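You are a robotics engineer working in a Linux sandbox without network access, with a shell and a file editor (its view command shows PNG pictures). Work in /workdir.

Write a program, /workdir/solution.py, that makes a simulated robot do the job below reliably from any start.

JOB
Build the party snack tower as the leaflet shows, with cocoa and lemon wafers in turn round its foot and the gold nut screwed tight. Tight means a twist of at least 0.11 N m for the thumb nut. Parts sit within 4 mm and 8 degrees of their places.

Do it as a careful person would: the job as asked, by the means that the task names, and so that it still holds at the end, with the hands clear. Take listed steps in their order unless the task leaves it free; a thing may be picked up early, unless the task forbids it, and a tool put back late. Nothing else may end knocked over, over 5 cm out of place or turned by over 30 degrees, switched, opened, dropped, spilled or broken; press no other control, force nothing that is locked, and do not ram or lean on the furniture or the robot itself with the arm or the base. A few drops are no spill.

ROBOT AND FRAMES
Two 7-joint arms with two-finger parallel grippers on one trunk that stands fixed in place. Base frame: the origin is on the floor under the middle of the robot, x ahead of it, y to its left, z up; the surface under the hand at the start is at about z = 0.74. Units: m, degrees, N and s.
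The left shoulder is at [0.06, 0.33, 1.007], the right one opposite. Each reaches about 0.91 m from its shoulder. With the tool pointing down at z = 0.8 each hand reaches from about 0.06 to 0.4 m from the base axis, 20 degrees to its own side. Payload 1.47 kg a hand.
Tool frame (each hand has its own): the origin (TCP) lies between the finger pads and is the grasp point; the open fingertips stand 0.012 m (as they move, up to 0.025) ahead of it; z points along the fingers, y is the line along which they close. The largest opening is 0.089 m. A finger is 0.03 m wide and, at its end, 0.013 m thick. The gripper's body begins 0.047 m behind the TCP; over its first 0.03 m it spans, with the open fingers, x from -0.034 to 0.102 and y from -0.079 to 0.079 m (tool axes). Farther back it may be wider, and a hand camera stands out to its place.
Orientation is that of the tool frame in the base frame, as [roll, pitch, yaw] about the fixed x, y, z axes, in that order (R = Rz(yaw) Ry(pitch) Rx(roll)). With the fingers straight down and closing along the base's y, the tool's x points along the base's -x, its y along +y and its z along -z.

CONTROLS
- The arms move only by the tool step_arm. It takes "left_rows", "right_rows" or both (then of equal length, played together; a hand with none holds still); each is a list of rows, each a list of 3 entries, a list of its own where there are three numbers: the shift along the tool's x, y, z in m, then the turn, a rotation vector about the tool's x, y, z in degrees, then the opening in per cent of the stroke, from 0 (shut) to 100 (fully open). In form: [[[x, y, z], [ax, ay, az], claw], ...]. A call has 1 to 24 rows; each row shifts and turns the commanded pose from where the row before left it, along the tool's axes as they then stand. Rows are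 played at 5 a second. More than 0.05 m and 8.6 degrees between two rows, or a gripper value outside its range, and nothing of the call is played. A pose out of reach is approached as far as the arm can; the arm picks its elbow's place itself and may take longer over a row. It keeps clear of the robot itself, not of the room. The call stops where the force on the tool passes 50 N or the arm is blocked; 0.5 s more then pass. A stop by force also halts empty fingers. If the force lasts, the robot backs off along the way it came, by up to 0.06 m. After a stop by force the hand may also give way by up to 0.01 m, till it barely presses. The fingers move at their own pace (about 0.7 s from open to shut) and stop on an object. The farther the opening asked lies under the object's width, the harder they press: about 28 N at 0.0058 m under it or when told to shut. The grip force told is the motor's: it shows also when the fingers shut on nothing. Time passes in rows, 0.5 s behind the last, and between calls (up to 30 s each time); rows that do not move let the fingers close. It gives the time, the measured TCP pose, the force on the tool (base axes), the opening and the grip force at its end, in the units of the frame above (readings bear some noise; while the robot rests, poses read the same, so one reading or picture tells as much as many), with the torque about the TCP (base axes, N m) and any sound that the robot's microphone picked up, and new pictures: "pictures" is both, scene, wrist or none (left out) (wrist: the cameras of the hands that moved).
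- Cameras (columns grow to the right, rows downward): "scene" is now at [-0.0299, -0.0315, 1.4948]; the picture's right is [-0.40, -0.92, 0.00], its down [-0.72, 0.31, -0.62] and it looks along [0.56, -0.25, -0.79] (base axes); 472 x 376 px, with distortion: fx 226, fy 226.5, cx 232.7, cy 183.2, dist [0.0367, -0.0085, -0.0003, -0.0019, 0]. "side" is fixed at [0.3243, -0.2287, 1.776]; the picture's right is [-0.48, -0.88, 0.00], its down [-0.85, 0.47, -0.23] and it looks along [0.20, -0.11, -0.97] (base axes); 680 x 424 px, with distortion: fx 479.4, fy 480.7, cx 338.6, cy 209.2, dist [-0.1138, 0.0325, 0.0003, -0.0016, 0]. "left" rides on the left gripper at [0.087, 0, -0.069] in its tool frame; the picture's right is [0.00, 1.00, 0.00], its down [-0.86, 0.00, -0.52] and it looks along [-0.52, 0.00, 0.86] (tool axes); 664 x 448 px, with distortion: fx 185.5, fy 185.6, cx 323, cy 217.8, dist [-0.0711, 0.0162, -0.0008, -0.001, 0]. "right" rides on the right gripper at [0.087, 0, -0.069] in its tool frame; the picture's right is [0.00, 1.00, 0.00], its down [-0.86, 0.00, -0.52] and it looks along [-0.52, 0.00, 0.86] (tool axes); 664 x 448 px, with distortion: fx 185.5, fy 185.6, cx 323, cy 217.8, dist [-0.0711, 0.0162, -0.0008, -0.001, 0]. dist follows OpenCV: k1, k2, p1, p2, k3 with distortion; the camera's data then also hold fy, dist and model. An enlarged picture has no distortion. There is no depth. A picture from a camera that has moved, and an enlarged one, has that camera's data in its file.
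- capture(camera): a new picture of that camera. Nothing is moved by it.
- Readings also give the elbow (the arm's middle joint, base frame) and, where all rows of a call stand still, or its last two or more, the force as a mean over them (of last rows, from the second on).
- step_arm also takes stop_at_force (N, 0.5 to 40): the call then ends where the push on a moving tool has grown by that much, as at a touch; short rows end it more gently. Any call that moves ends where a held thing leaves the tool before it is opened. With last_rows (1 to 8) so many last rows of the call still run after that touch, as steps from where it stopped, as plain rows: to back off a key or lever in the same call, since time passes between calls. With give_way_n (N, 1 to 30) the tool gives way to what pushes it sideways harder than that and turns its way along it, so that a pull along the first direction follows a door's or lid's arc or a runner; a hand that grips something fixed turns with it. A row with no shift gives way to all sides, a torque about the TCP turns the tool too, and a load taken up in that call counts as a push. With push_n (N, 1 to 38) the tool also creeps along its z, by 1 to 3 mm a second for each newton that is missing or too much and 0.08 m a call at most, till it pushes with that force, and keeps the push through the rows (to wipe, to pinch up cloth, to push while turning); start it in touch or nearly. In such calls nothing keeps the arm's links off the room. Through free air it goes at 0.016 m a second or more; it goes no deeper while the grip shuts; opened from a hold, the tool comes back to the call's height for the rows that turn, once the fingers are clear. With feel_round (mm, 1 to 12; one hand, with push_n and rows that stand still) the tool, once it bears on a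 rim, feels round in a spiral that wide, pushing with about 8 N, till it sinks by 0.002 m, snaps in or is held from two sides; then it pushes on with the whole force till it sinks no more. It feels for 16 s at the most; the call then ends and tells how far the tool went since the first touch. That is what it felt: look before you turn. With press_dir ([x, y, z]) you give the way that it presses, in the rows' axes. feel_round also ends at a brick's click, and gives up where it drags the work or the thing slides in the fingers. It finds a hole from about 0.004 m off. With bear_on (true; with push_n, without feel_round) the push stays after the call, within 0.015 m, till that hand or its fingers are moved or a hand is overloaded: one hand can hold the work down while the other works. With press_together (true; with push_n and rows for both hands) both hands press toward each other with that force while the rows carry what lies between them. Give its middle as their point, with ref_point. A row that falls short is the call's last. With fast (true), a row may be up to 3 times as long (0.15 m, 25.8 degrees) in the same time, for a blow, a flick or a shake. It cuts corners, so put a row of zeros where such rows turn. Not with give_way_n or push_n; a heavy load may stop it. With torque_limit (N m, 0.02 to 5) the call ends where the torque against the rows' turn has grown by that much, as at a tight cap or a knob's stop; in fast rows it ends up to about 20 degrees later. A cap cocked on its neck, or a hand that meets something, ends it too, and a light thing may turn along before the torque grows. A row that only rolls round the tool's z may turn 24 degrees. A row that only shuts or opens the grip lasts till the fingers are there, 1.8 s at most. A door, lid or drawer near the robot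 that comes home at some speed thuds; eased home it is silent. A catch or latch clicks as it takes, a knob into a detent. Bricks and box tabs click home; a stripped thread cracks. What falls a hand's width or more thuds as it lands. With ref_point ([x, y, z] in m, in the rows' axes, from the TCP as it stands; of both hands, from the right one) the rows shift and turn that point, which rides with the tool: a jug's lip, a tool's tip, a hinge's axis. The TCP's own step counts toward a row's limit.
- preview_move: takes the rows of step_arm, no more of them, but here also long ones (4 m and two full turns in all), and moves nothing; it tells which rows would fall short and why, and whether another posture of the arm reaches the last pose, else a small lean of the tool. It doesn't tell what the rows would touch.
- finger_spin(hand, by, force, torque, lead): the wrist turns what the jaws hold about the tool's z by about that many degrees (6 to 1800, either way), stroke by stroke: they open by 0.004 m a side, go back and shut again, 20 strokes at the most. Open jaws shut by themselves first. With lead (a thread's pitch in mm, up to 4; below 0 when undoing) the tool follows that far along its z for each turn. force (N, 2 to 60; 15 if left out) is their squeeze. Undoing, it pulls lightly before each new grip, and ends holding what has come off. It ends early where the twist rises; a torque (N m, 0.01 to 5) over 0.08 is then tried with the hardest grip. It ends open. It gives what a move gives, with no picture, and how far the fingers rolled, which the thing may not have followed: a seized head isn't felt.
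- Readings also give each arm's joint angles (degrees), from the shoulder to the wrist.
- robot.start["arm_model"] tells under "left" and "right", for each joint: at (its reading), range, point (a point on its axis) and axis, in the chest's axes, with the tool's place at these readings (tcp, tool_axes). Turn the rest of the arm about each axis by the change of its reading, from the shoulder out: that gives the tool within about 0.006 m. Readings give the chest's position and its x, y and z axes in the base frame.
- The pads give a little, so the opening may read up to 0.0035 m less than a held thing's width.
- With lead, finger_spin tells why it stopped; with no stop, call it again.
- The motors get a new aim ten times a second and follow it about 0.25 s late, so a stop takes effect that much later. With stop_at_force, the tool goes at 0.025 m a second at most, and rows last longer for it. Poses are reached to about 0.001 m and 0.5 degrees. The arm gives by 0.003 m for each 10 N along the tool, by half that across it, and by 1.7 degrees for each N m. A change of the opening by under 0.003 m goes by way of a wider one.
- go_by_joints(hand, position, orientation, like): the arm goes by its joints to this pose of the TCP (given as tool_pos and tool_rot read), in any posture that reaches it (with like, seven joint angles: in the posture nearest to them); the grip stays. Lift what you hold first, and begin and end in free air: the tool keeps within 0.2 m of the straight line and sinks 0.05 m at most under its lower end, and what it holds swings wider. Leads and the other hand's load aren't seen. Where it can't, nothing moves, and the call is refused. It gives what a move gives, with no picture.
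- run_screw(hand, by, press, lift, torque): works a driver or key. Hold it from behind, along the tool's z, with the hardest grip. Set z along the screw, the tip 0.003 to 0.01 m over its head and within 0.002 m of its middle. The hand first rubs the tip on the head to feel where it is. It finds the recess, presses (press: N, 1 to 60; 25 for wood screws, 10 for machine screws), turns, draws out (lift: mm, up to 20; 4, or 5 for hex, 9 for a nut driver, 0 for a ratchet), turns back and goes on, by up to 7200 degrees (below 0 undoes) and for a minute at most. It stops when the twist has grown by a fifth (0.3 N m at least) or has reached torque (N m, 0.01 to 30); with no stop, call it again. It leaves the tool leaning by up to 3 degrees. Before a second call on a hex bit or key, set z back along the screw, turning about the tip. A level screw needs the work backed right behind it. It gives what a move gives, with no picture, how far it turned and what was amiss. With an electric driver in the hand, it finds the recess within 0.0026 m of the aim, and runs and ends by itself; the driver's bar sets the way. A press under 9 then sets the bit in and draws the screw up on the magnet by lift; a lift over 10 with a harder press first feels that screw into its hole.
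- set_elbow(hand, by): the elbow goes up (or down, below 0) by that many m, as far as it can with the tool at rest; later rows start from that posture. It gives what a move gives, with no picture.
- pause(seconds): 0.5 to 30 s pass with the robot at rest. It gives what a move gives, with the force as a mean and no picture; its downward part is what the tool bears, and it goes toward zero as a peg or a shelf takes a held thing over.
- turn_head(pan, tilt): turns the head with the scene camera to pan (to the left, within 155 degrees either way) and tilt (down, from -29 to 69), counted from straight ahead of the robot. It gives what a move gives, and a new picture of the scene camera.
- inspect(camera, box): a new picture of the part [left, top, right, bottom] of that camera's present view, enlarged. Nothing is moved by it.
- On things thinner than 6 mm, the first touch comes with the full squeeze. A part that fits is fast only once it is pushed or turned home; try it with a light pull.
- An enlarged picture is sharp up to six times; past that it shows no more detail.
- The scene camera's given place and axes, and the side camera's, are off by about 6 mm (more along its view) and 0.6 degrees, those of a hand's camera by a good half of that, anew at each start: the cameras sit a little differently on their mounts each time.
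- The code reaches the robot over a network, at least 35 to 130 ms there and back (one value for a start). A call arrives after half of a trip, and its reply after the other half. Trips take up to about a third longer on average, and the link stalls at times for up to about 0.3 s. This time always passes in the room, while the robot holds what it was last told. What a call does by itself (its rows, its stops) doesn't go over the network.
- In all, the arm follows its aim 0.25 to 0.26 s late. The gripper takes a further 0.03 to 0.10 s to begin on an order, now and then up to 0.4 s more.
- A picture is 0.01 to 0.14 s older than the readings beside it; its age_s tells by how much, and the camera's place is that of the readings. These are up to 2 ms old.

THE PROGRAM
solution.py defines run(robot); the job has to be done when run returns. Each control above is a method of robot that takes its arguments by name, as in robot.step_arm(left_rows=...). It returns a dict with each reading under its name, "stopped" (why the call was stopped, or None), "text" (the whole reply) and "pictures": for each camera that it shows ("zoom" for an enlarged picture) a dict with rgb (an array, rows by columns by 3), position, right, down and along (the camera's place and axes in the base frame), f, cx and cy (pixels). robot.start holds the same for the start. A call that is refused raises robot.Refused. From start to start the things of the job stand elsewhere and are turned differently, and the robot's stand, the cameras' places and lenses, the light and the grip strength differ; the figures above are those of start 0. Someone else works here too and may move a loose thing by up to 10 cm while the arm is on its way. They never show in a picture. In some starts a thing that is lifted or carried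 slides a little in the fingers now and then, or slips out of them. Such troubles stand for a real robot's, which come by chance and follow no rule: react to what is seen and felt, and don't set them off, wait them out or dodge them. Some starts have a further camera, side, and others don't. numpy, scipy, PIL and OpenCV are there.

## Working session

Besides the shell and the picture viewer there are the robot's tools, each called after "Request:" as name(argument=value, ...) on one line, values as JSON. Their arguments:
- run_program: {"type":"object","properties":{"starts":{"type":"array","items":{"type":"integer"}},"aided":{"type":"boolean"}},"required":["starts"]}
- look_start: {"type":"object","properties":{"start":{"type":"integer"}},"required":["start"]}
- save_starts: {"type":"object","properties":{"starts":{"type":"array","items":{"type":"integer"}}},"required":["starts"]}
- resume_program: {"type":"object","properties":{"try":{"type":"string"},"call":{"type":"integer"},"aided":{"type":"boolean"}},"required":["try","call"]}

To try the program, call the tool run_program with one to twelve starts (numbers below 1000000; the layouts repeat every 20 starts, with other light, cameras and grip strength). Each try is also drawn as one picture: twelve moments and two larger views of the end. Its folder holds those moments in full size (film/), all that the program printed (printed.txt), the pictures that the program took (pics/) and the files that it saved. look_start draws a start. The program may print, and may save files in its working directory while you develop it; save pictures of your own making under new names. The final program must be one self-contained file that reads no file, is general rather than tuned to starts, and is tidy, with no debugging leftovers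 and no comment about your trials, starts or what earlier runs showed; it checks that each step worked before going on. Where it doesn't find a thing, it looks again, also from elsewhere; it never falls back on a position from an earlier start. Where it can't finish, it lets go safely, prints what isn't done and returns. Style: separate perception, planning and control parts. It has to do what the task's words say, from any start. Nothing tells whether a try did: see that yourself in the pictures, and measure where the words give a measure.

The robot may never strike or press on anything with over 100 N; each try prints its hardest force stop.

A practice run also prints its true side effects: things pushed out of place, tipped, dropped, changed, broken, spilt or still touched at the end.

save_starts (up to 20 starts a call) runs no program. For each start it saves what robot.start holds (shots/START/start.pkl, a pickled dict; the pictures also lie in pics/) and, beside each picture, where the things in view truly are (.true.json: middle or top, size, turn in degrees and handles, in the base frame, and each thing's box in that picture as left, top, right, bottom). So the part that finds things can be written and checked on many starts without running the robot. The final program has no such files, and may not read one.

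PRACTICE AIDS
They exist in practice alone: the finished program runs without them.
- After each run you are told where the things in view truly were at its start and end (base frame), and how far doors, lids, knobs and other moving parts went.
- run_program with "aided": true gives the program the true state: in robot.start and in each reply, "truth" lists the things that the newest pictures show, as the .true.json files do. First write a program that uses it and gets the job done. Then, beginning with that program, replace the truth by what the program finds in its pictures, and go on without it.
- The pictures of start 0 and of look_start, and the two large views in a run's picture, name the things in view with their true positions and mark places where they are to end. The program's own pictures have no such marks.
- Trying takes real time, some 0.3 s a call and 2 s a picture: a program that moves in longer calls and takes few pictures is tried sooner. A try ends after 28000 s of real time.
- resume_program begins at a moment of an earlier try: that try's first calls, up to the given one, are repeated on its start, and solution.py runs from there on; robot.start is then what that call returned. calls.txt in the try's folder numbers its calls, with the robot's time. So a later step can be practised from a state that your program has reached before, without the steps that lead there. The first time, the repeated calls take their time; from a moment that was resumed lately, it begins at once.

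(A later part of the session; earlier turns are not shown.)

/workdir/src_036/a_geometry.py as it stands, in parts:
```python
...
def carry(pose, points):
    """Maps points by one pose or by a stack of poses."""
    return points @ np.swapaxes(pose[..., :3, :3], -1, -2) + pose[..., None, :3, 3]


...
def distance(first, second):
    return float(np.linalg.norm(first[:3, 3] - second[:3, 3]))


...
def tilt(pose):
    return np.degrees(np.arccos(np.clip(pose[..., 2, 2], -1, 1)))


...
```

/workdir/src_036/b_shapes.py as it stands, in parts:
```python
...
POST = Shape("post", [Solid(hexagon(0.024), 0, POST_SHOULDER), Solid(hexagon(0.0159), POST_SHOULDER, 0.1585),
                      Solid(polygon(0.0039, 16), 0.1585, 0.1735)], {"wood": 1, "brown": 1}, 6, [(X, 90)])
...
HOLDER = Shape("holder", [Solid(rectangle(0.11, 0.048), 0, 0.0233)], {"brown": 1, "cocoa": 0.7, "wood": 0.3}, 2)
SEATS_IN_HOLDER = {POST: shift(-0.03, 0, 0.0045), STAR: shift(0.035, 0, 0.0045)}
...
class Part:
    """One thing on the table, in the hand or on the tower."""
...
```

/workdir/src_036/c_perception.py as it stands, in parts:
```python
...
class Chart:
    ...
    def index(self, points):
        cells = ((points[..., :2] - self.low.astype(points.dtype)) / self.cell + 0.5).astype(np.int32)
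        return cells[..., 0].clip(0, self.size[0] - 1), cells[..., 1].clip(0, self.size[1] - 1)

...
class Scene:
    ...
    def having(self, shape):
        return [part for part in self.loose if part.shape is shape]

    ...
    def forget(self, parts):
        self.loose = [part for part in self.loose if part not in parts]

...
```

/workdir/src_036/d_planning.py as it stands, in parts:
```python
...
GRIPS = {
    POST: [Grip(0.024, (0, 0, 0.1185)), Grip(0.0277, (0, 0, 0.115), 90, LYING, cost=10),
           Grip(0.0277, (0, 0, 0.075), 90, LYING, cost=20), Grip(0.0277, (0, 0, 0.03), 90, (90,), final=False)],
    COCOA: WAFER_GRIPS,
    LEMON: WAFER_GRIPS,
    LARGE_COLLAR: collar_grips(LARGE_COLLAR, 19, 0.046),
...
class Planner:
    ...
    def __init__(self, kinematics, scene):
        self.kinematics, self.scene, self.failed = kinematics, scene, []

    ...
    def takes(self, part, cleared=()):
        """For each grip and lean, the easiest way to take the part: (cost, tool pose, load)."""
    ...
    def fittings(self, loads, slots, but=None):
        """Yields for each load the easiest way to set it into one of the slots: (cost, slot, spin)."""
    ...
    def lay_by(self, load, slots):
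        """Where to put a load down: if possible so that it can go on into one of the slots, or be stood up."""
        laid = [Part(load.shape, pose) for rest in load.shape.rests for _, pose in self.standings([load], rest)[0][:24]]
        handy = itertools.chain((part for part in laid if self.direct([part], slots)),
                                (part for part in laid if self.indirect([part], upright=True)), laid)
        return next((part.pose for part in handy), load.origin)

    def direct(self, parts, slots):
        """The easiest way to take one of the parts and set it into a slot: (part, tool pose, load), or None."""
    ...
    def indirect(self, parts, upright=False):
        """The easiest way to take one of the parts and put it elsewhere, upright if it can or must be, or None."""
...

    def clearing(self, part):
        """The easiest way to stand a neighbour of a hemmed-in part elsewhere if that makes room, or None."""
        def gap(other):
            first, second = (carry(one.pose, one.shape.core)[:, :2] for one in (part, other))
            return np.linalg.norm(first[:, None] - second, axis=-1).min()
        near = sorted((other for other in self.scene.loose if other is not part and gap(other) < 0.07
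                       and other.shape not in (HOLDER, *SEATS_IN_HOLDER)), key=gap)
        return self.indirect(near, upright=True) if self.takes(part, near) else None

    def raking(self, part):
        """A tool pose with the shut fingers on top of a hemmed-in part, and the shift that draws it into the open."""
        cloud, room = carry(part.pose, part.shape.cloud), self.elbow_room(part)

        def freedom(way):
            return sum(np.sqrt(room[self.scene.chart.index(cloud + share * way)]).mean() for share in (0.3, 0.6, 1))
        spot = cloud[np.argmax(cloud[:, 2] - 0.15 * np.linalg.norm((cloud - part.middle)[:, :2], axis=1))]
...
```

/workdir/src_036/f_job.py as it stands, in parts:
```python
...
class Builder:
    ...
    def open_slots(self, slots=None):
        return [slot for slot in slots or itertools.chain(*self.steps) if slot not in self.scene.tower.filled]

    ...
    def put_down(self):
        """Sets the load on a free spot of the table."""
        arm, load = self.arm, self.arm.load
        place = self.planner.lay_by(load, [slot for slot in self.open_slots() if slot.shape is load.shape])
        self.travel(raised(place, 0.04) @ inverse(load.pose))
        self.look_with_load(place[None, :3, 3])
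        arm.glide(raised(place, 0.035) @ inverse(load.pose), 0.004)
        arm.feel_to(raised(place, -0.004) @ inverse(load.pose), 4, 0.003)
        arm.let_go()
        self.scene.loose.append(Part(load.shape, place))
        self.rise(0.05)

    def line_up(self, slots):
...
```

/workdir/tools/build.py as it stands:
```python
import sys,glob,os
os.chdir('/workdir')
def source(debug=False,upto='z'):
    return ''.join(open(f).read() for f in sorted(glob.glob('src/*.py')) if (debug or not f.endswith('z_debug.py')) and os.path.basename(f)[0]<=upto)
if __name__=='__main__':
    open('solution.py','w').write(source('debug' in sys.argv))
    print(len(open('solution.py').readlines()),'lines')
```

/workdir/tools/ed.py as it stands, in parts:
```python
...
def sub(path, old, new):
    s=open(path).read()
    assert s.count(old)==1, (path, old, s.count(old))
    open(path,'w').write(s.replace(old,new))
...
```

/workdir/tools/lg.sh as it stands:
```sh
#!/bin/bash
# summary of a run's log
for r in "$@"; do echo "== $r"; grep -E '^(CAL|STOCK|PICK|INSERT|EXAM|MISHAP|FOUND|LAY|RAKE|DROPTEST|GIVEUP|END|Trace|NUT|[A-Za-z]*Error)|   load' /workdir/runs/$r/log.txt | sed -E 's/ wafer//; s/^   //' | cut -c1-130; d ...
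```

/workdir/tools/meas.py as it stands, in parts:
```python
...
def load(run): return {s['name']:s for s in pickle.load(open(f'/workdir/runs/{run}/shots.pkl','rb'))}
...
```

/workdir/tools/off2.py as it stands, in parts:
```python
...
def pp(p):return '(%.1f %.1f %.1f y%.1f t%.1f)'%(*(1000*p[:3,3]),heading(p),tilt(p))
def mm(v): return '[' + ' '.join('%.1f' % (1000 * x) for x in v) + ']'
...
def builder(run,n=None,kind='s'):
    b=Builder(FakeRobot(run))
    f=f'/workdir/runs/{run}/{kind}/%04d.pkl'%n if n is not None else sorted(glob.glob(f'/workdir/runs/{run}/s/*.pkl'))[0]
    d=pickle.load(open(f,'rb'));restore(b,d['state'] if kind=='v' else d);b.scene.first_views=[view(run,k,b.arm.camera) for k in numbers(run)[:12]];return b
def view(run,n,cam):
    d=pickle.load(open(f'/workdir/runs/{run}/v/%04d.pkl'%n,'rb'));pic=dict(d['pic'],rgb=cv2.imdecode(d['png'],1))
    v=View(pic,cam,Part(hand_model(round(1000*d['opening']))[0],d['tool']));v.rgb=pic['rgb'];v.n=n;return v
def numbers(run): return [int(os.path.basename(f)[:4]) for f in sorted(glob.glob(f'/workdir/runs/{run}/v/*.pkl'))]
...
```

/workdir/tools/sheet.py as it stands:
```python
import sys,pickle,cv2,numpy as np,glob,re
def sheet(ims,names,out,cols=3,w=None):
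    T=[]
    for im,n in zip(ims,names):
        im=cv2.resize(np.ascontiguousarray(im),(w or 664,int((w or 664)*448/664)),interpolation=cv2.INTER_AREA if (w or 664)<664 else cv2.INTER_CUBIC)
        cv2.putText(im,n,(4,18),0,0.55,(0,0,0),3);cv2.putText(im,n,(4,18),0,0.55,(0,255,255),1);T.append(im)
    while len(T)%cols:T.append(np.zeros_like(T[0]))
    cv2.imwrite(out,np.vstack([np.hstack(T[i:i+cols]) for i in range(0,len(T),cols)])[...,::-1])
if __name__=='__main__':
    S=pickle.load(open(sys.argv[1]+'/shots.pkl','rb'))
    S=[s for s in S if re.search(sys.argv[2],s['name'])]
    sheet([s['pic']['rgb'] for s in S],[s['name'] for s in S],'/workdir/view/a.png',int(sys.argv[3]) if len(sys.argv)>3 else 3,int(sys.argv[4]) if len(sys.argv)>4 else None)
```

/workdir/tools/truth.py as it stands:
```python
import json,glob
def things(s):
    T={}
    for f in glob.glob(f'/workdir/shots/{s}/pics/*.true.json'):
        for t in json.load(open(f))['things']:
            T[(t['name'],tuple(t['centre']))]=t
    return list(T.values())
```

```bash
cd /workdir; cat src/z_debug.py | head -150
```

```text
# ---------------- development only ----------------
import pickle, time, os, traceback, json
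T0 = time.time()
class D:
    n = 0; log = None; views = []; b = None; t = 0
CFG = json.load(open('/workdir/dev/cfg.json'))
SH = {s.name: s for s in SOUGHT + (BASE,)}
def say(*a): print(*a, file=D.log, flush=True)
def pp(p): return '(%.1f %.1f %.1f y%.1f t%.1f)' % (*(1000 * p[:3, 3]), heading(p), tilt(p))
def mm(v): return '[' + ' '.join('%.1f' % (1000 * x) for x in v) + ']'
def dg(v): return '[' + ' '.join('%.1f' % x for x in v) + ']'
def wrap(owner, name):
    def deco(f):
        old = getattr(owner, name) if owner else globals()[name]
        new = lambda *a, **k: f(old, *a, **k)
        setattr(owner, name, new) if owner else globals().__setitem__(name, new)
    return deco
@wrap(Arm, 'call')
def _(old, self, control, **k):
    try: r = old(self, control, **k)
    except Mishap as m: say('REFUSED', str(m)[:150], np.round(k.get('like', 0)), self.reading('joint angles')); raise
    D.n += 1; D.t = r.get('time', D.t)
    extra = ' | '.join(l[:110] for l in r['text'].split('\n') if not l.startswith(('left_', 'right_', 'chest', 'head', 'time', 'right joints', 'left joints')) and 'as was asked' not in l)
    if control != 'inspect':
        say('  #%d t%.0f %s%s z%.4f e%s r%s F%s Tz%.2f w%.4f %s%s' % (D.n, D.t, control[:5], len(k.get('right_rows', [])) or '', self.pose[2, 3], mm((self.pose - (self.aim if control != 'go_by_joints' else shift(*k['position'])))[:3, 3]), dg(rotation_between(self.aim, self.pose)) if control != 'go_by_joints' else '', self.reading('wrist_force'), self.reading('ft_torque')[2], self.reading('opening'), 'J7 %.0f ' % self.reading('joint angles')[6] * (control == 'finger_spin') + 'STOP ' * bool(r['stopped']), extra))
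    else: D.pic = r['pictures']['zoom']
    return r
@wrap(Arm, 'look')
def _(old, self, points):
    v = old(self, points); v.rgb = D.pic['rgb']; v.n = D.n
    ok, buf = cv2.imencode('.png', v.rgb)
    pickle.dump(dict(n=D.n, png=buf, pic={k: x for k, x in D.pic.items() if k != 'rgb'}, tool=self.pose, opening=self.reading('opening'), state=state(D.b, False)), open('v/%04d.pkl' % D.n, 'wb'))
    say('  look #%d f%.0f' % (D.n, v.focal)); return v
def overlay(views, parts, tag):
    for v in views if CFG.get('overlay') else []:
        im = cv2.resize(v.rgb, None, fx=1.5, fy=1.5, interpolation=cv2.INTER_CUBIC); keep, v.load = v.load, []
        for t in traces(parts + keep, [v], []):
            for u in t.pixels: cv2.circle(im, (int((u[0] * 1.5 + .25) * 16), int((u[1] * 1.5 + .25) * 16)), 13, (0, 255, 0), -1, cv2.LINE_AA, 4)
        v.load = keep
        cv2.imwrite('o/%04d_%s.jpg' % (v.n, tag), im[..., ::-1], [1, 88])
def sc(x): return '--' if x is None else '%d' % (100 * x)
@wrap(None, 'fit_guesses')
def _(old, shape, *a, **k):
    f = old(shape, *a, **k); say('   fits', shape.name, ' '.join(sc(x) for x, _ in f[:9]), pp(f[0][1].pose) if f else ''); return f
@wrap(None, 'calibrate')
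def _(old, cam, base, views, others):
    old(cam, base, views, others); say('CAL', len(views), mm(cam.correction[:3, 3]), np.round(rotation_between(np.eye(4), cam.correction), 2), pp(base.pose))
@wrap(None, 'follow_load')
def _(old, load, view, others):
    before = load.pose; s = old(load, view, others); m = np.zeros((1, 3))
    say('   load', sc(s), 'moved', mm((carry(load.pose, m) - carry(before, m))[0]), dg(rotation_between(inverse(before), inverse(load.pose)))); return s
@wrap(Tower, 'follow')
def _(old, self, views, others):
    before = self.pose.copy(); s = old(self, views, others)
    say('   tower', sc(s), pp(self.pose), 'moved', mm((self.pose - before)[:3, 3]), 'lean', dg(rotation_between(np.eye(4), self.lean))); return s
@wrap(Scene, 'follow_tower')
def _(old, self, views):
    r = old(self, views); overlay(views[-1:], self.tower.parts, 'tower'); return r
@wrap(Scene, 'follow')
def _(old, self, part, views):
    before = part.middle; s = old(self, part, views); D.line.append('%s:%s(%.1f)' % (part.shape.name[:3], sc(s), 1000 * np.linalg.norm(part.middle - before))); return s
@wrap(Scene, 'check')
def _(old, self, parts, views):
    D.line = []; r = old(self, parts, views); say('   check', ' '.join(D.line))
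    if len(views) == 1: overlay(views, self.parts(), 'check')
    return r
@wrap(Scene, 'take_stock')
def _(old, self, views, wanted, **k):
    t = time.process_time(); r = old(self, views, wanted, **k); say('STOCK missing', [s.name for s in SOUGHT if len(self.having(s)) < wanted.count(s)], '%.0fs' % (time.process_time() - t)); overlay(views, self.parts(), 'stock'); return r
@wrap(Scene, 'seek')
def _(old, self, shape, count, views, fallen, least):
    r = old(self, shape, count, views, fallen, least)
    if fallen: say('FOUND', shape.name, *[pp(p.pose) + sc(x) for x, p in r], len(views))
    return r
@wrap(Scene, 'examine')
def _(old, self, slot, views):
    p, ok = old(self, slot, views)
    if p is not None:
        e = inverse(self.tower.place_of(slot)) @ p.pose; m = slot.shape.middle
        say('EXAM', slot.shape.name, ok, mm(carry(e, m[None])[0] - m), 'tilt %.1f' % tilt(e))
    else: say('EXAM', slot.shape.name, 'not seen')
    return p, ok
@wrap(Builder, 'pick')
def _(old, self, part, tool, load):
    say('PICK', part.shape.name, pp(part.pose), 'tool', pp(tool), 'w', load.grip.width, load.grip.final); return old(self, part, tool, load)
@wrap(Planner, 'lay_by')
def _(old, self, load, slots):
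    t = time.process_time(); r = old(self, load, slots); say('LAY', pp(r), '%.0fs' % (time.process_time() - t)); return r
@wrap(Planner, 'raking')
def _(old, self, part):
    tool, way = old(self, part); say('RAKE', part.shape.name, pp(tool), mm(way)); return tool, way
@wrap(Builder, 'line_up')
def _(old, self, slots):
    slot, seat = old(self, slots); say('SEAT', pp(seat), 'tool', pp(seat @ inverse(self.arm.load.pose))); return slot, seat
for _name in ('insert', 'lower_round_wafers'):
    @wrap(Builder, _name)
    def _(old, self, slot, seat):
        n = D.n; r = old(self, slot, seat); say('INSERT', slot.shape.name, r, 'calls', D.n - n, mm((inverse(seat) @ self.arm.pose @ self.arm.load.pose)[:3, 3])); return r
def state(b, full=True):
    s, a = b.scene, b.arm; slots = sum(b.steps, []); L = a.load
    d = dict(n=D.n, table=s.table, pose=s.tower.pose.copy(), lean=s.tower.lean, filled=[slots.index(x) for x in s.tower.filled], loose=[(p.shape.name, p.pose) for p in s.loose], corr=a.camera.correction, wood=a.camera.wood, width=a.width, aim=a.aim, unsure=b.unsure, tight=b.tight,
             load=L and (L.shape.name, L.pose, L.origin, GRIPS[L.shape].index(L.grip), L.tries))
    if full: d.update(bare=np.packbits(s.bare), backdrop=s.backdrop.astype(np.float16), readings={k: v for k, v in a.readings.items() if k not in ('pictures',)})
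    return d
def restore(b, d):
    s, a = b.scene, b.arm; slots = sum(b.steps, [])
    s.table, s.tower.pose, s.tower.lean, s.tower.filled = d['table'], d['pose'], d['lean'], [slots[i] for i in d['filled']]
    s.loose = [Part(SH[n], p) for n, p in d['loose']]; a.camera.correction, a.camera.wood, a.width, a.aim, b.unsure, b.tight = d['corr'], d['wood'], d['width'], d['aim'], d['unsure'], d['tight']
    a.load = None
    if d['load']:
        n, pose, origin, g, tries = d['load']; a.load = Load(Part(SH[n], origin), np.eye(4), GRIPS[SH[n]][g]); a.load.pose, a.load.tries = pose, tries
    if 'bare' in d:
        s.bare = np.unpackbits(d['bare'])[:s.bare.size].reshape(s.bare.shape) > 0; s.backdrop = d['backdrop'].astype(np.float32); a.readings = d['readings']
@wrap(Builder, 'advance')
def _(old, self, step):
    pickle.dump(state(self), open('s/%04d.pkl' % D.n, 'wb')); say('STATE', D.n, 't%.0f' % D.t)
    if time.time() - T0 > CFG.get('limit', 1e9): raise RuntimeError('wall-clock limit')
    try: old(self, step)
    except Mishap as m: say('MISHAP #%d' % D.n, m); raise
@wrap(Builder, 'travel')
def _(old, self, goal):
    arm = self.arm; todo = CFG.get('drop', {})
    if arm.load is not None and todo.get(arm.load.shape.name, 0) > 0 and CFG.get('tower'):
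        c = self.scene.tower.pose[:3, 3]; at = lambda p: np.linalg.norm((carry(p @ arm.load.pose, arm.load.shape.middle[None])[0] - c)[:2])
        done = sum(s.shape is arm.load.shape for s in self.scene.tower.filled); rng = np.random.default_rng(int(1e6 * abs(c[0])) + D.n)
        if at(goal) < 0.06 and at(arm.aim) < 0.15 and rng.uniform() < 1 / {ROLL: 6 - done, COCOA: 3 - done, LEMON: 3 - done}.get(arm.load.shape, 1):
            todo[arm.load.shape.name] -= 1; share = rng.uniform(0.3, 2); top = raised(goal, max(0, (arm.aim - goal)[2, 3]))
            say('DROPTEST', arm.load.shape.name, '%.2f' % share)
            old(self, blend(arm.aim, top, share) if share < 1 else blend(top, goal, share - 1))
            L, arm.load = arm.load, None
            arm.set_fingers(L.grip.wide + 0.01); arm.set_fingers(0); arm.load = L
            if arm.reading('opening') > 0.0012: arm.set_fingers(L.grip.wide); self.rise(0.1); arm.set_fingers(0)
            arm.check_load()
    elif arm.load is not None and todo.get(arm.load.shape.name, 0) > 0:
        todo[arm.load.shape.name] -= 1; rng = np.random.default_rng(int(1e6 * abs(self.scene.tower.pose[0, 3])) + D.n + CFG.get('seed', 0))
        share = max(0, rng.uniform(-0.3, 1.0)) if 'share' not in CFG else CFG['share']; h = rng.uniform(0.05, 0.1) if not share else rng.uniform(0.115, 0.14)
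        say('DROPTEST', arm.load.shape.name, '%.2f %.2f' % (h, share))
        self.rise(h)
        if share: old(self, arm.kinematics.first_reached([shift(*k * share * (goal - arm.aim)[:2, 3], k * share * max(0, (goal - arm.aim)[2, 3])) @ arm.aim for k in (1, .5, 0)]))
        L, arm.load = arm.load, None
        arm.set_fingers(L.grip.wide + 0.01); arm.set_fingers(0); arm.load = L; arm.check_load()
    return old(self, goal)
def run(robot):
    D.log = open('log.txt', 'w')
    for d in 'vos': os.makedirs(d, exist_ok=True)
    resumed = robot.start['time'] > 1
    if resumed: robot.start = pickle.load(open('/workdir/runs/%s/start.pkl' % CFG['run'], 'rb'))
    pickle.dump(dict(robot.start), open('start.pkl', 'wb'))
```

```bash
cd /workdir/tools; export OMP_NUM_THREADS=1; ls ../runs/036_start91/s | tr '\n' ' '; cat > t64.py <<'E'
from off2 import *
run=sys.argv[1]
for n in map(int,sys.argv[2:]):
    b=builder(run,n); s=b.scene
    print('state',n,[ (p.shape.name[:5],pp(p.pose)) for p in s.loose])
    part=s.having(POST)[0]; slots=b.steps[0]
    def gap(other):
        first, second = (carry(one.pose, one.shape.core)[:, :2] for one in (part, other))
        return np.linalg.norm(first[:, None] - second, axis=-1).min()
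    near=[o for o in s.loose if o is not part and gap(o)<0.07]
    print('near',[(o.shape.name,pp(o.pose),int(1000*gap(o))) for o in near])
    for cl in ([],near):
        t=time.process_time()
        opts=b.planner.takes(part,cl)
        print('   takes',[(int(c),GRIPS[POST].index(l.grip),int(180-tilt(tl))) for c,tl,l in opts][:14],'%.1fs'%(time.process_time()-t))
        for f,o in zip(b.planner.fittings([o[2] for o in opts],slots,part),opts): print('      ',f[0],pp(o[1]),pp(o[2].pose))
    print(POST.height, [pp(r) for r in POST.rests])
    v=view(run,max(k for k in numbers(run) if k<=n),b.arm.camera)
E
python3 t64.py 036_start91 $(ls ../runs/036_start91/s | tail -3 | head -1 | cut -c1-4 | sed 's/^0*//')
```

```text
0046.pkl 0053.pkl 0057.pkl 0091.pkl 0098.pkl 0102.pkl 0109.pkl 0118.pkl 0127.pkl 0135.pkl 0144.pkl 0152.pkl 0160.pkl 0168.pkl 0176.pkl 0183.pkl 0191.pkl 0198.pkl 0206.pkl 0213.pkl 0221.pkl 0228.pkl 0236.pkl 0243.pkl 0251.pkl 0258.pkl 0266.pkl 0273.pkl 0281.pkl 0288.pkl 0296.pkl 0303.pkl 0311.pkl 0318.pkl 0326.pkl 0333.pkl 0341.pkl 0348.pkl 0356.pkl 0363.pkl 0371.pkl 0378.pkl 0386.pkl 0393.pkl 0401.pkl state 386 [('large', '(465.8 55.9 739.5 y0.9 t0.0)'), ('small', '(683.9 26.8 739.5 y-1.6 t0.0)'), ('lemon', '(493.9 -325.5 739.5 y149.1 t0.0)'), ('lemon', '(528.7 -280.2 739.5 y-3.1 t0.0)'), ('lemon', '(486.7 -389.8 739.5 y169.6 t0.0)'), ('cocoa', '(478.1 -486.7 739.5 y111.1 t0.0)'), ('cocoa', '(421.0 -344.1 739.5 y43.5 t0.0)'), ('mint ', '(411.2 -529.6 739.5 y-3.1 t0.0)'), ('mint ', '(649.9 -586.6 739.5 y-0.6 t0.0)'), ('mint ', '(722.7 -507.6 739.5 y0.5 t0.0)'), ('nut', '(615.1 136.2 739.5 y-0.2 t0.0)'), ('holde', '(689.9 -415.0 739.5 y-90.1 t0.0)'), ('star', '(690.0 -449.6 744.0 y89.6 t0.0)'), ('cocoa', '(577.7 -396.3 749.1 y156.4 t90.0)'), ('mint ', '(582.0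 -504.4 749.3 y46.3 t90.0)'), ('post', '(646.6 -341.6 753.0 y-27.4 t89.9)'), ('upper', '(494.1 -667.4 739.5 y-0.2 t0.0)'), ('mint ', '(647.0 -256.0 739.5 y30.0 t0.0)'), ('mint ', '(527.0 -550.0 739.5 y0.0 t0.0)')]
near [('holder', '(689.9 -415.0 739.5 y-90.1 t0.0)', 22), ('star', '(690.0 -449.6 744.0 y89.6 t0.0)', 69), ('cocoa wafer', '(577.7 -396.3 749.1 y156.4 t90.0)', 5), ('mint roll', '(582.0 -504.4 749.3 y46.3 t90.0)', 21), ('mint roll', '(527.0 -550.0 739.5 y0.0 t0.0)', 58)]
   takes [] 0.7s
   takes [(3, 0, 1), (3, 0, 1), (10, 0, 29), (10, 0, 29)] 0.1s
       inf (591.5 -446.5 768.3 y-117.5 t178.5) (-118.5 0.0 15.0 y-90.0 t90.0)
       inf (591.5 -446.5 768.3 y62.5 t178.5) (118.5 0.0 15.0 y90.0 t90.0)
       9.551282051282055 (588.0 -453.2 771.2 y63.4 t150.1) (100.2 -0.1 78.5 y73.9 t120.0)
       9.55128205128205 (588.0 -453.2 771.2 y-116.6 t150.1) (-100.2 0.1 78.5 y-106.1 t120.0)
0.1735 ['(0.0 0.0 0.0 y0.0 t0.0)', '(0.0 86.8 12.0 y0.0 t90.0)']
```

View /workdir/runs/036_start91/film.png

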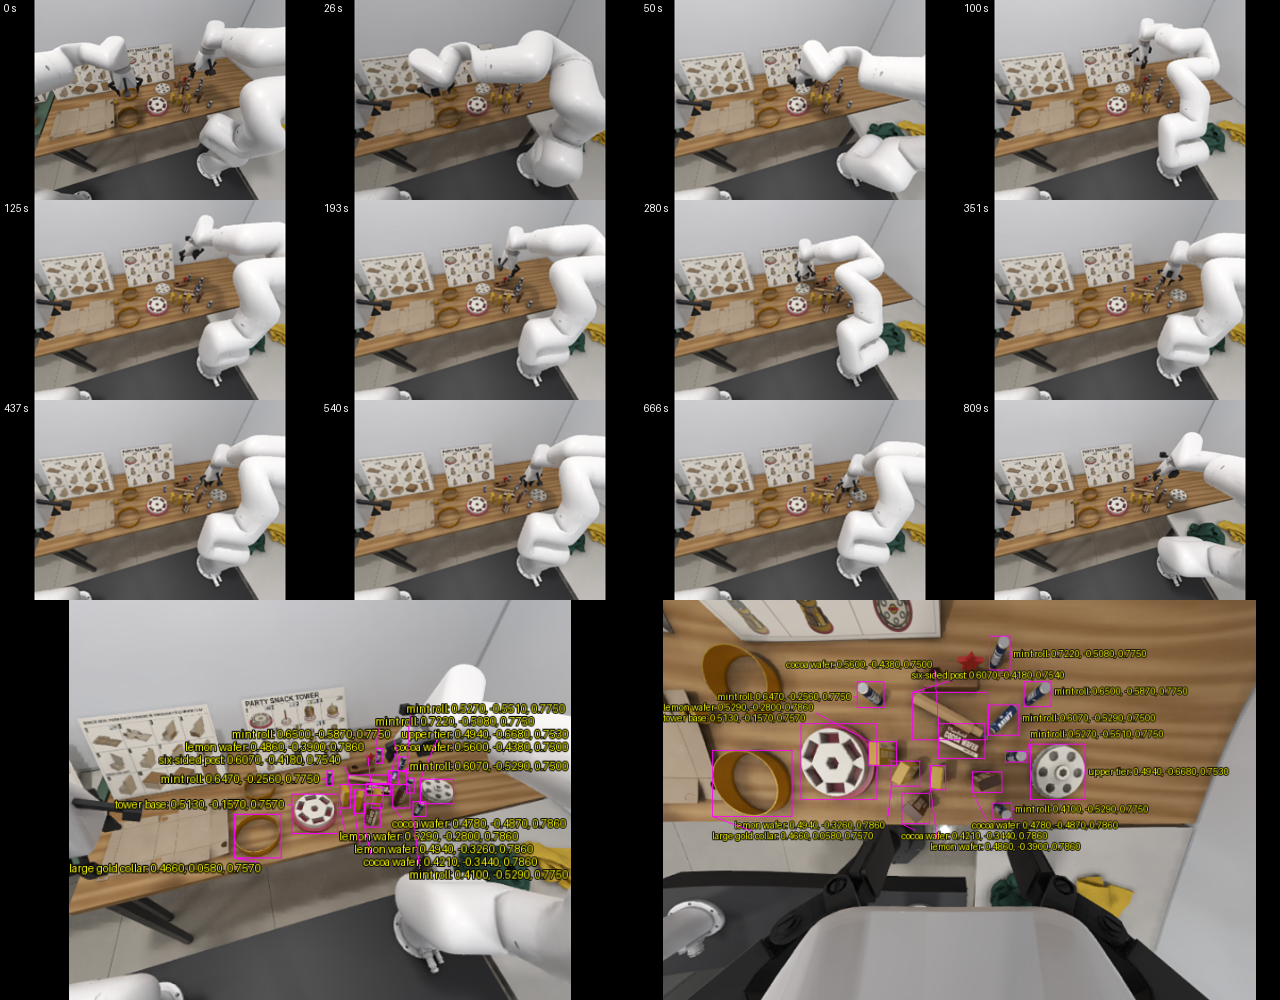

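```bash
cd /workdir/tools; export OMP_NUM_THREADS=1; cat > /tmp/e.py <<'E'
from ed import *
sub(P,'''        """The easiest way to stand a neighbour of a hemmed-in part elsewhere if that makes room, or None."""''',
'''        """The easiest way to put aside a neighbour that bars the way to a part, or None; none is put aside twice."""''')
sub(P,'''                       and other.shape not in (HOLDER, *SEATS_IN_HOLDER)), key=gap)
        return self.indirect(near, upright=True) if self.takes(part, near) else None
''','''                       and other.shape not in (HOLDER, *SEATS_IN_HOLDER)
                       and all(distance(other.pose, place) > 0.01 for place in self.laid)), key=gap)
        if not self.takes(part, near):
            return None
        for other in near[::-1]:
            rest = [one for one in near if one is not other]
            near = rest if self.takes(part, rest) else near
        return self.indirect(near)
''')
sub(P,"self.kinematics, self.scene, self.failed = kinematics, scene, []","self.kinematics, self.scene, self.failed, self.laid = kinematics, scene, [], []")
sub(J,'''        self.scene.loose.append(Part(load.shape, place))
''','''        self.scene.loose.append(Part(load.shape, place))
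        self.planner.laid.append(place)
''')
E
PYTHONPATH=. python3 /tmp/e.py; grep -n "^def distance" -A3 ../src/a_geometry.py; cat > t65.py <<'E'
from off2 import *
run=sys.argv[1]
for n in map(int,sys.argv[2:]):
    b=builder(run,n); s=b.scene; pl=b.planner
    for it in range(5):
        part=s.having(POST)[0]; slots=b.steps[0]; t=time.process_time()
        c=pl.direct([part],slots); kind='direct'
        if not c: c=pl.indirect([part]); kind='indirect'
        if not c: c=pl.clearing(part); kind='clearing'
        if not c:
            try: r=pl.raking(part); print(n,'rake',pp(r[0]),mm(r[1]))
            except Mishap as m: print(n,m)
            break
        print(n,kind,c[0].shape.name,pp(c[0].pose),GRIPS[c[0].shape].index(c[2].grip),pp(c[1]),'%.0fs'%(time.process_time()-t))
        if kind=='direct': break
        s.forget([c[0]]); place=pl.lay_by(c[2],[x for x in b.open_slots() if x.shape is c[0].shape]); print('   lay',pp(place)); s.loose.append(Part(c[0].shape,place)); pl.laid.append(place)
E
python3 t65.py 036_start91 91 386
```

```text
74:def distance(first, second):
75-    return float(np.linalg.norm(first[:3, 3] - second[:3, 3]))
76-
77-
91 rake (615.1 -417.5 794.0 y-45.0 t160.0) [41.6 17.2 0.0]
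386 rake (610.6 -414.2 791.4 y-135.0 t180.0) [31.8 31.8 0.0]
```

```bash
cd /workdir; bash tools/lg.sh 036_start96 | grep -v '^load' | grep -v '^EXAM.*True' | cut -c1-140 | head -70
```

```text
== 036_start96
CAL 8 [-4.1 -0.9 3.2] [ 0.11 -0.03  0.25] (340.5 -161.9 739.7 y26.7 t0.0)
STOCK missing [] 26s
CAL 11 [-3.8 -1.1 3.2] [ 0.07 -0.07  0.22] (340.5 -162.0 739.5 y26.7 t0.0)
PICK post (540.3 -383.8 744.2 y-89.6 t0.0) tool (540.3 -383.8 877.7 y90.4 t180.0) w 0.024 True
DROPTEST post 0.12 0.09
MISHAP #58 the post has slipped out of the fingers
FOUND post (433.3 -200.2 751.5 y155.6 t90.0)81 2
STOCK missing [] 16s
FOUND post (433.0 -200.6 751.5 y155.6 t90.0)66 5
STOCK missing [] 20s
PICK post (433.0 -200.6 751.5 y155.6 t90.0) tool (467.1 -125.5 770.5 y65.6 t150.0) w 0.0277 True
INSERT post False calls 58 [-1.2 -5.9 27.7]
MISHAP #149 the post does not go in
INSERT post False calls 58 [-0.6 -7.4 27.2]
MISHAP #217 the post does not go in
LAY (320.0 -757.0 739.5 y90.0 t0.0) 1s
MISHAP #220 the post has slipped out of the fingers
FOUND post 2
STOCK missing ['post'] 123s
FOUND post (285.9 -741.3 751.5 y-63.5 t90.0)64 4
STOCK missing [] 28s
FOUND post (285.0 -741.8 751.5 y-63.6 t90.0)60 7
STOCK missing [] 37s
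PICK post (285.0 -741.8 751.5 y-63.6 t90.0) tool (175.2 -796.1 770.5 y26.4 t150.0) w 0.0277 True
MISHAP #253 the post has slipped out of the fingers
FOUND post 2
STOCK missing ['post'] 124s
FOUND post (416.3 -573.0 751.5 y-48.4 t90.0)75 4
STOCK missing [] 16s
FOUND post (415.7 -573.3 751.5 y-48.4 t90.0)71 7
STOCK missing [] 20s
PICK post (415.7 -573.3 751.5 y-48.4 t90.0) tool (324.2 -654.6 770.5 y41.6 t150.0) w 0.0277 True
MISHAP #289 the tower is not to be seen
MISHAP #292 the tower is not to be seen
LAY (320.0 -757.0 739.5 y90.0 t0.0) 0s
STOCK missing [] 2s
PICK post (319.5 -759.0 739.5 y85.2 t0.0) tool (319.5 -759.0 873.0 y-94.8 t180.0) w 0.024 True
INSERT post True calls 6 [0.2 -0.5 -0.5]
PICK lemon (407.4 -493.8 739.7 y115.1 t0.0) tool (396.9 -498.7 833.2 y-154.9 t165.0) w 0.04 True
DROPTEST lemon 0.07 0.00
MISHAP #347 the lemon has slipped out of the fingers
FOUND lemon (407.8 -493.7 739.5 y116.3 t0.0)84 2
STOCK missing [] 4s
PICK cocoa (272.4 -451.1 739.7 y38.4 t0.0) tool (269.7 -447.7 833.2 y-51.6 t165.0) w 0.04 True
DROPTEST cocoa 0.14 0.12
MISHAP #362 the cocoa has slipped out of the fingers
FOUND cocoa (272.7 -452.4 739.5 y37.7 t0.0)79 2
STOCK missing [] 5s
PICK cocoa (304.3 -507.6 739.7 y-9.2 t0.0) tool (302.4 -519.1 833.2 y-99.2 t165.0) w 0.04 True
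INSERT cocoa True calls 4 [-0.3 0.0 0.3]
PICK lemon (408.4 -493.1 739.5 y114.6 t0.0) tool (397.9 -497.9 833.0 y-155.4 t165.0) w 0.04 True
INSERT lemon True calls 4 [0.5 -0.3 0.1]
PICK cocoa (273.0 -452.5 739.5 y36.2 t0.0) tool (277.7 -459.0 833.5 y126.2 t180.0) w 0.04 True
INSERT cocoa True calls 6 [-0.1 0.2 -0.0]
PICK lemon (237.4 -324.4 739.7 y92.1 t0.0) tool (249.0 -323.9 833.2 y2.1 t165.0) w 0.04 True
INSERT lemon True calls 4 [0.4 0.3 -0.0]
PICK cocoa (383.5 -357.8 739.7 y81.8 t0.0) tool (375.6 -356.6 833.7 y-8.2 t180.0) w 0.04 True
INSERT cocoa True calls 7 [-0.9 0.1 -0.5]
PICK lemon (396.2 -414.6 739.7 y82.4 t0.0) tool (388.2 -413.5 833.7 y-7.6 t180.0) w 0.04 True
INSERT lemon True calls 4 [-0.3 0.8 -2.1]
PICK large collar (334.3 46.3 739.7 y-0.0 t0.0) tool (326.3 121.6 782.9 y180.0 t161.0) w 0.002 True
INSERT large collar True calls 4 [0.5 1.7 46.8]
PICK upper tier (532.3 -247.2 739.7 y35.0 t0.0) tool (532.3 -247.2 783.1 y-145.0 t180.0) w 0.032 True
INSERT upper tier True calls 4 [0.1 0.5 -0.3]
PICK nut (565.1 -30.1 739.7 y0.8 t0.0) tool (565.1 -30.1 781.5 y-179.2 t180.0) w 0.03 True
INSERT nut True calls 4 [0.5 0.6 8.3]
EXAM nut False [1.7 -0.0 3.3] tilt 0.7
PICK mint roll (477.7 -54.3 739.7 y-0.9 t0.0) tool (477.7 -54.3 813.8 y179.1 t180.0) w 0.02 True
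DROPTEST mint roll 0.13 0.38
```

```bash
cd /workdir; bash tools/lg.sh 036_start96 | grep -v '^load' | grep -v '^EXAM.*True' | cut -c1-140 | tail -n +70; grep -n -B12 -A3 "tower is not to be seen" runs/036_start96/log.txt | cut -c1-170 | head -44
```

```text
DROPTEST mint roll 0.13 0.38
MISHAP #658 the mint roll has slipped out of the fingers
EXAM mint roll not seen
EXAM mint roll not seen
EXAM mint roll not seen
EXAM mint roll not seen
EXAM mint roll not seen
EXAM mint roll not seen
FOUND mint roll (410.5 -130.0 749.3 y105.1 t90.0)63 5
STOCK missing [] 8s
FOUND mint roll (475.0 -112.5 748.8 y-66.5 t78.7)72 8
STOCK missing [] 22s
PICK mint roll (463.1 -431.0 739.7 y0.7 t0.0) tool (463.1 -431.0 813.8 y-164.3 t180.0) w 0.02 True
INSERT mint roll True calls 6 [-0.6 -0.5 -0.2]
PICK mint roll (466.3 -583.2 739.7 y-0.3 t0.0) tool (466.3 -583.2 813.8 y29.7 t180.0) w 0.02 True
INSERT mint roll True calls 4 [0.5 -0.8 -0.3]
PICK mint roll (532.7 -512.5 739.7 y-0.2 t0.0) tool (532.7 -512.5 813.8 y-105.2 t180.0) w 0.02 True
INSERT mint roll True calls 4 [-0.3 0.1 -0.6]
PICK mint roll (302.3 -337.9 739.7 y0.2 t0.0) tool (305.7 -336.0 813.3 y30.2 t165.0) w 0.02 True
INSERT mint roll True calls 4 [-0.2 -0.6 -0.1]
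PICK mint roll (647.6 -447.5 739.7 y1.0 t0.0) tool (646.6 -451.3 813.3 y-104.0 t165.0) w 0.02 True
INSERT mint roll True calls 4 [1.9 1.2 0.4]
PICK mint roll (410.4 -132.6 762.3 y-66.5 t101.3) tool (474.1 -109.5 774.1 y-171.7 t136.6) w 0.02 True
Traceback (most recent call last):
RuntimeError: wall-clock limit
END t1736
389-  #281 t650 step_21 z0.7725 e[1.3 -0.1 -1.0] r[-0.3 0.2 0.0] F[-0.3, 0.2, 0.0] Tz0.01 w0.0407 
390-  #282 t652 step_6 z0.7684 e[1.0 0.1 3.9] r[-0.3 0.2 0.0] F[-1.1, 0.4, 0.4] Tz-0.03 w0.0407 STOP 
391-  #283 t652 step_2 z0.7709 e[-0.3 -0.1 -0.5] r[0.0 0.0 0.0] F[-0.9, -0.2, 0.1] Tz-0.03 w0.0407 
392-  #284 t654 step_1 z0.7711 e[-0.3 -0.1 -0.3] r[0.4 0.0 -0.4] F[-0.3, 0.4, 0.7] Tz-0.04 w0.0275 
393-STATE 284 t654
394-  #285 t657 step_13 z0.9210 e[1.8 0.6 -0.4] r[0.3 0.0 -0.4] F[0.3, 0.3, -0.5] Tz0.01 w0.0275 
395-  #286 t660 go_by z1.1021 e[0.6 -0.1 0.7] r F[0.5, -0.3, -0.6] Tz0.00 w0.0275 
396-  #287 t665 step_22 z0.9921 e[0.7 -0.0 0.7] r[0.1 0.1 0.2] F[-0.1, -0.3, 0.1] Tz0.02 w0.0275 
397-  #288 t666 pause z0.9922 e[0.7 0.1 0.8] r[-0.0 0.1 0.2] F[0.5, 0.1, -1.0] Tz0.00 w0.0275 
398-  look #289 f244
399-   load 62 moved [-0.0 0.5 -0.0] [0.0 0.0 -0.1]
400-   tower 0 (340.5 -161.8 739.5 y26.6 t0.0) moved [0.0 0.0 0.0] lean [0.0 0.0 0.0]
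401:MISHAP #289 the tower is not to be seen
402-STATE 289 t666
403-  #290 t669 go_by z0.9911 e[0.4 -0.2 -0.3] r F[0.4, 0.1, 0.5] Tz0.01 w0.0275 
404-  #291 t670 pause z0.9912 e[0.4 -0.3 -0.2] r[-0.0 0.1 0.3] F[0.5, 0.3, -1.2] Tz-0.03 w0.0275 
405-  look #292 f244
406-   load 62 moved [0.1 0.2 0.0] [0.0 0.0 -0.0]
407-   tower 0 (340.5 -161.8 739.5 y26.6 t0.0) moved [0.0 0.0 0.0] lean [0.0 0.0 0.0]
408:MISHAP #292 the tower is not to be seen
409-STATE 292 t670
410-LAY (320.0 -757.0 739.5 y90.0 t0.0) 0s
411-  #293 t674 step_10 z1.1017 e[0.4 -0.1 0.5] r[0.1 -0.2 -0.3] F[-0.1, -0.4, -0.7] Tz-0.01 w0.0275 
```

```bash
cd /workdir; for r in runs/03[3-6]_*; do [ -f $r/log.txt ] && grep -q 'FOUND post' $r/log.txt && { echo "== $r"; grep -E '^(PICK post|INSERT post|MISHAP|LAY|EXAM post)' $r/log.txt | awk '/EXAM post True/{print; exit} {print}' | cut -c1-125; }; done
```

```text
== runs/033_start12
PICK post (640.4 -385.3 743.6 y-91.0 t0.0) tool (640.4 -385.3 877.2 y89.0 t180.0) w 0.024 True
MISHAP #61 the post has slipped out of the fingers
EXAM post not seen
MISHAP #104 no post is to be found
== runs/033_start5
PICK post (590.5 -385.3 743.6 y-89.9 t0.0) tool (590.5 -385.3 877.2 y90.1 t180.0) w 0.024 True
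MISHAP #61 the post has slipped out of the fingers
EXAM post not seen
MISHAP #128 no post is to be found
== runs/036_start87
PICK post (589.6 -435.3 744.1 y-90.5 t0.0) tool (589.6 -435.3 877.6 y89.5 t180.0) w 0.024 True
MISHAP #57 the post has slipped out of the fingers
EXAM post not seen
PICK post (555.9 -162.7 750.9 y41.0 t90.0) tool (610.0 -224.9 769.9 y131.0 t150.0) w 0.0277 True
MISHAP #95 the tower is not to be seen
MISHAP #98 the tower is not to be seen
LAY (356.0 -733.0 738.9 y90.0 t0.0) 0s
PICK post (355.0 -735.0 738.9 y88.4 t0.0) tool (355.0 -735.0 872.4 y-91.6 t180.0) w 0.024 True
INSERT post True calls 6 [-0.2 1.0 -0.3]
EXAM post True [-0.0 -0.5 -0.3] tilt 0.6
== runs/036_start88
PICK post (589.9 -434.2 744.7 y-89.4 t0.0) tool (589.9 -434.2 878.2 y90.6 t180.0) w 0.024 True
MISHAP #58 the post has slipped out of the fingers
EXAM post not seen
PICK post (467.4 -218.8 751.8 y113.4 t90.0) tool (573.0 -173.1 766.7 y23.4 t180.0) w 0.0277 True
LAY (419.0 -718.2 751.8 y0.0 t90.0) 0s
PICK post (419.0 -718.2 751.8 y0.0 t90.0) tool (419.0 -800.7 770.8 y-90.0 t150.0) w 0.0277 True
INSERT post True calls 6 [-0.0 0.1 -0.9]
EXAM post True [-0.0 0.1 -0.6] tilt 0.2
== runs/036_start90
PICK post (639.5 -384.5 744.8 y-30.6 t0.0) tool (639.5 -384.5 878.4 y149.4 t180.0) w 0.024 True
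MISHAP #57 the post has slipped out of the fingers
PICK post (651.2 -333.4 751.2 y-90.2 t90.0) tool (536.2 -332.9 766.1 y-0.2 t180.0) w 0.0277 True
LAY (467.0 -691.2 751.2 y0.0 t90.0) 0s
PICK post (467.0 -691.2 751.2 y0.0 t90.0) tool (467.0 -773.7 770.3 y-90.0 t150.0) w 0.0277 True
INSERT post False calls 56 [-0.6 -5.9 25.5]
MISHAP #164 the post does not go in
INSERT post True calls 4 [0.2 -1.4 -0.6]
EXAM post True [0.0 -0.2 -0.5] tilt 0.3
== runs/036_start91
PICK post (690.3 -384.6 744.0 y-91.6 t0.0) tool (690.3 -384.6 877.5 y88.4 t180.0) w 0.024 True
MISHAP #57 the post has slipped out of the fingers
LAY (470.0 -616.0 739.5 y0.0 t0.0) 1s
MISHAP #102 the mint roll has slipped out of the fingers
LAY (494.0 -667.0 739.5 y0.0 t0.0) 0s
LAY (647.0 -256.0 739.5 y30.0 t0.0) 1s
LAY (527.0 -550.0 739.5 y0.0 t0.0) 1s
LAY (527.0 -550.0 739.5 y0.0 t0.0) 1s
LAY (527.0 -550.0 739.5 y0.0 t0.0) 1s
LAY (527.0 -550.0 739.5 y0.0 t0.0) 1s
LAY (527.0 -550.0 739.5 y0.0 t0.0) 0s
LAY (527.0 -550.0 739.5 y0.0 t0.0) 0s
LAY (527.0 -550.0 739.5 y0.0 t0.0) 0s
LAY (527.0 -550.0 739.5 y0.0 t0.0) 0s
LAY (527.0 -550.0 739.5 y0.0 t0.0) 0s
LAY (527.0 -550.0 739.5 y0.0 t0.0) 0s
LAY (527.0 -550.0 739.5 y0.0 t0.0) 0s
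LAY (527.0 -550.0 739.5 y0.0 t0.0) 1s
LAY (527.0 -550.0 739.5 y0.0 t0.0) 1s
LAY (527.0 -550.0 739.5 y0.0 t0.0) 0s
LAY (527.0 -550.0 739.5 y0.0 t0.0) 0s
LAY (527.0 -550.0 739.5 y0.0 t0.0) 0s
LAY (527.0 -550.0 739.5 y0.0 t0.0) 0s
LAY (527.0 -550.0 739.5 y0.0 t0.0) 0s
== runs/036_start92
PICK post (640.3 -384.6 743.4 y-31.3 t0.0) tool (640.3 -384.6 877.0 y148.7 t180.0) w 0.024 True
MISHAP #57 the post has slipped out of the fingers
PICK post (477.8 -240.6 784.7 y-127.3 t90.2) tool (380.0 -166.9 803.4 y-36.7 t149.8) w 0.0277 True
MISHAP #87 the tower is not to be seen
MISHAP #90 the tower is not to be seen
LAY (440.0 -655.0 738.8 y30.0 t0.0) 0s
PICK post (440.6 -653.8 738.8 y29.1 t0.0) tool (440.6 -653.8 872.3 y-150.9 t180.0) w 0.024 True
INSERT post True calls 4 [0.2 -0.5 -0.4]
EXAM post True [-0.1 0.0 0.1] tilt 0.0
== runs/036_start96
PICK post (540.3 -383.8 744.2 y-89.6 t0.0) tool (540.3 -383.8 877.7 y90.4 t180.0) w 0.024 True
MISHAP #58 the post has slipped out of the fingers
PICK post (433.0 -200.6 751.5 y155.6 t90.0) tool (467.1 -125.5 770.5 y65.6 t150.0) w 0.0277 True
INSERT post False calls 58 [-1.2 -5.9 27.7]
MISHAP #149 the post does not go in
INSERT post False calls 58 [-0.6 -7.4 27.2]
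MISHAP #217 the post does not go in
LAY (320.0 -757.0 739.5 y90.0 t0.0) 1s
MISHAP #220 the post has slipped out of the fingers
PICK post (285.0 -741.8 751.5 y-63.6 t90.0) tool (175.2 -796.1 770.5 y26.4 t150.0) w 0.0277 True
MISHAP #253 the post has slipped out of the fingers
PICK post (415.7 -573.3 751.5 y-48.4 t90.0) tool (324.2 -654.6 770.5 y41.6 t150.0) w 0.0277 True
MISHAP #289 the tower is not to be seen
MISHAP #292 the tower is not to be seen
LAY (320.0 -757.0 739.5 y90.0 t0.0) 0s
PICK post (319.5 -759.0 739.5 y85.2 t0.0) tool (319.5 -759.0 873.0 y-94.8 t180.0) w 0.024 True
INSERT post True calls 6 [0.2 -0.5 -0.5]
EXAM post True [-0.1 -0.6 0.1] tilt 0.4
```

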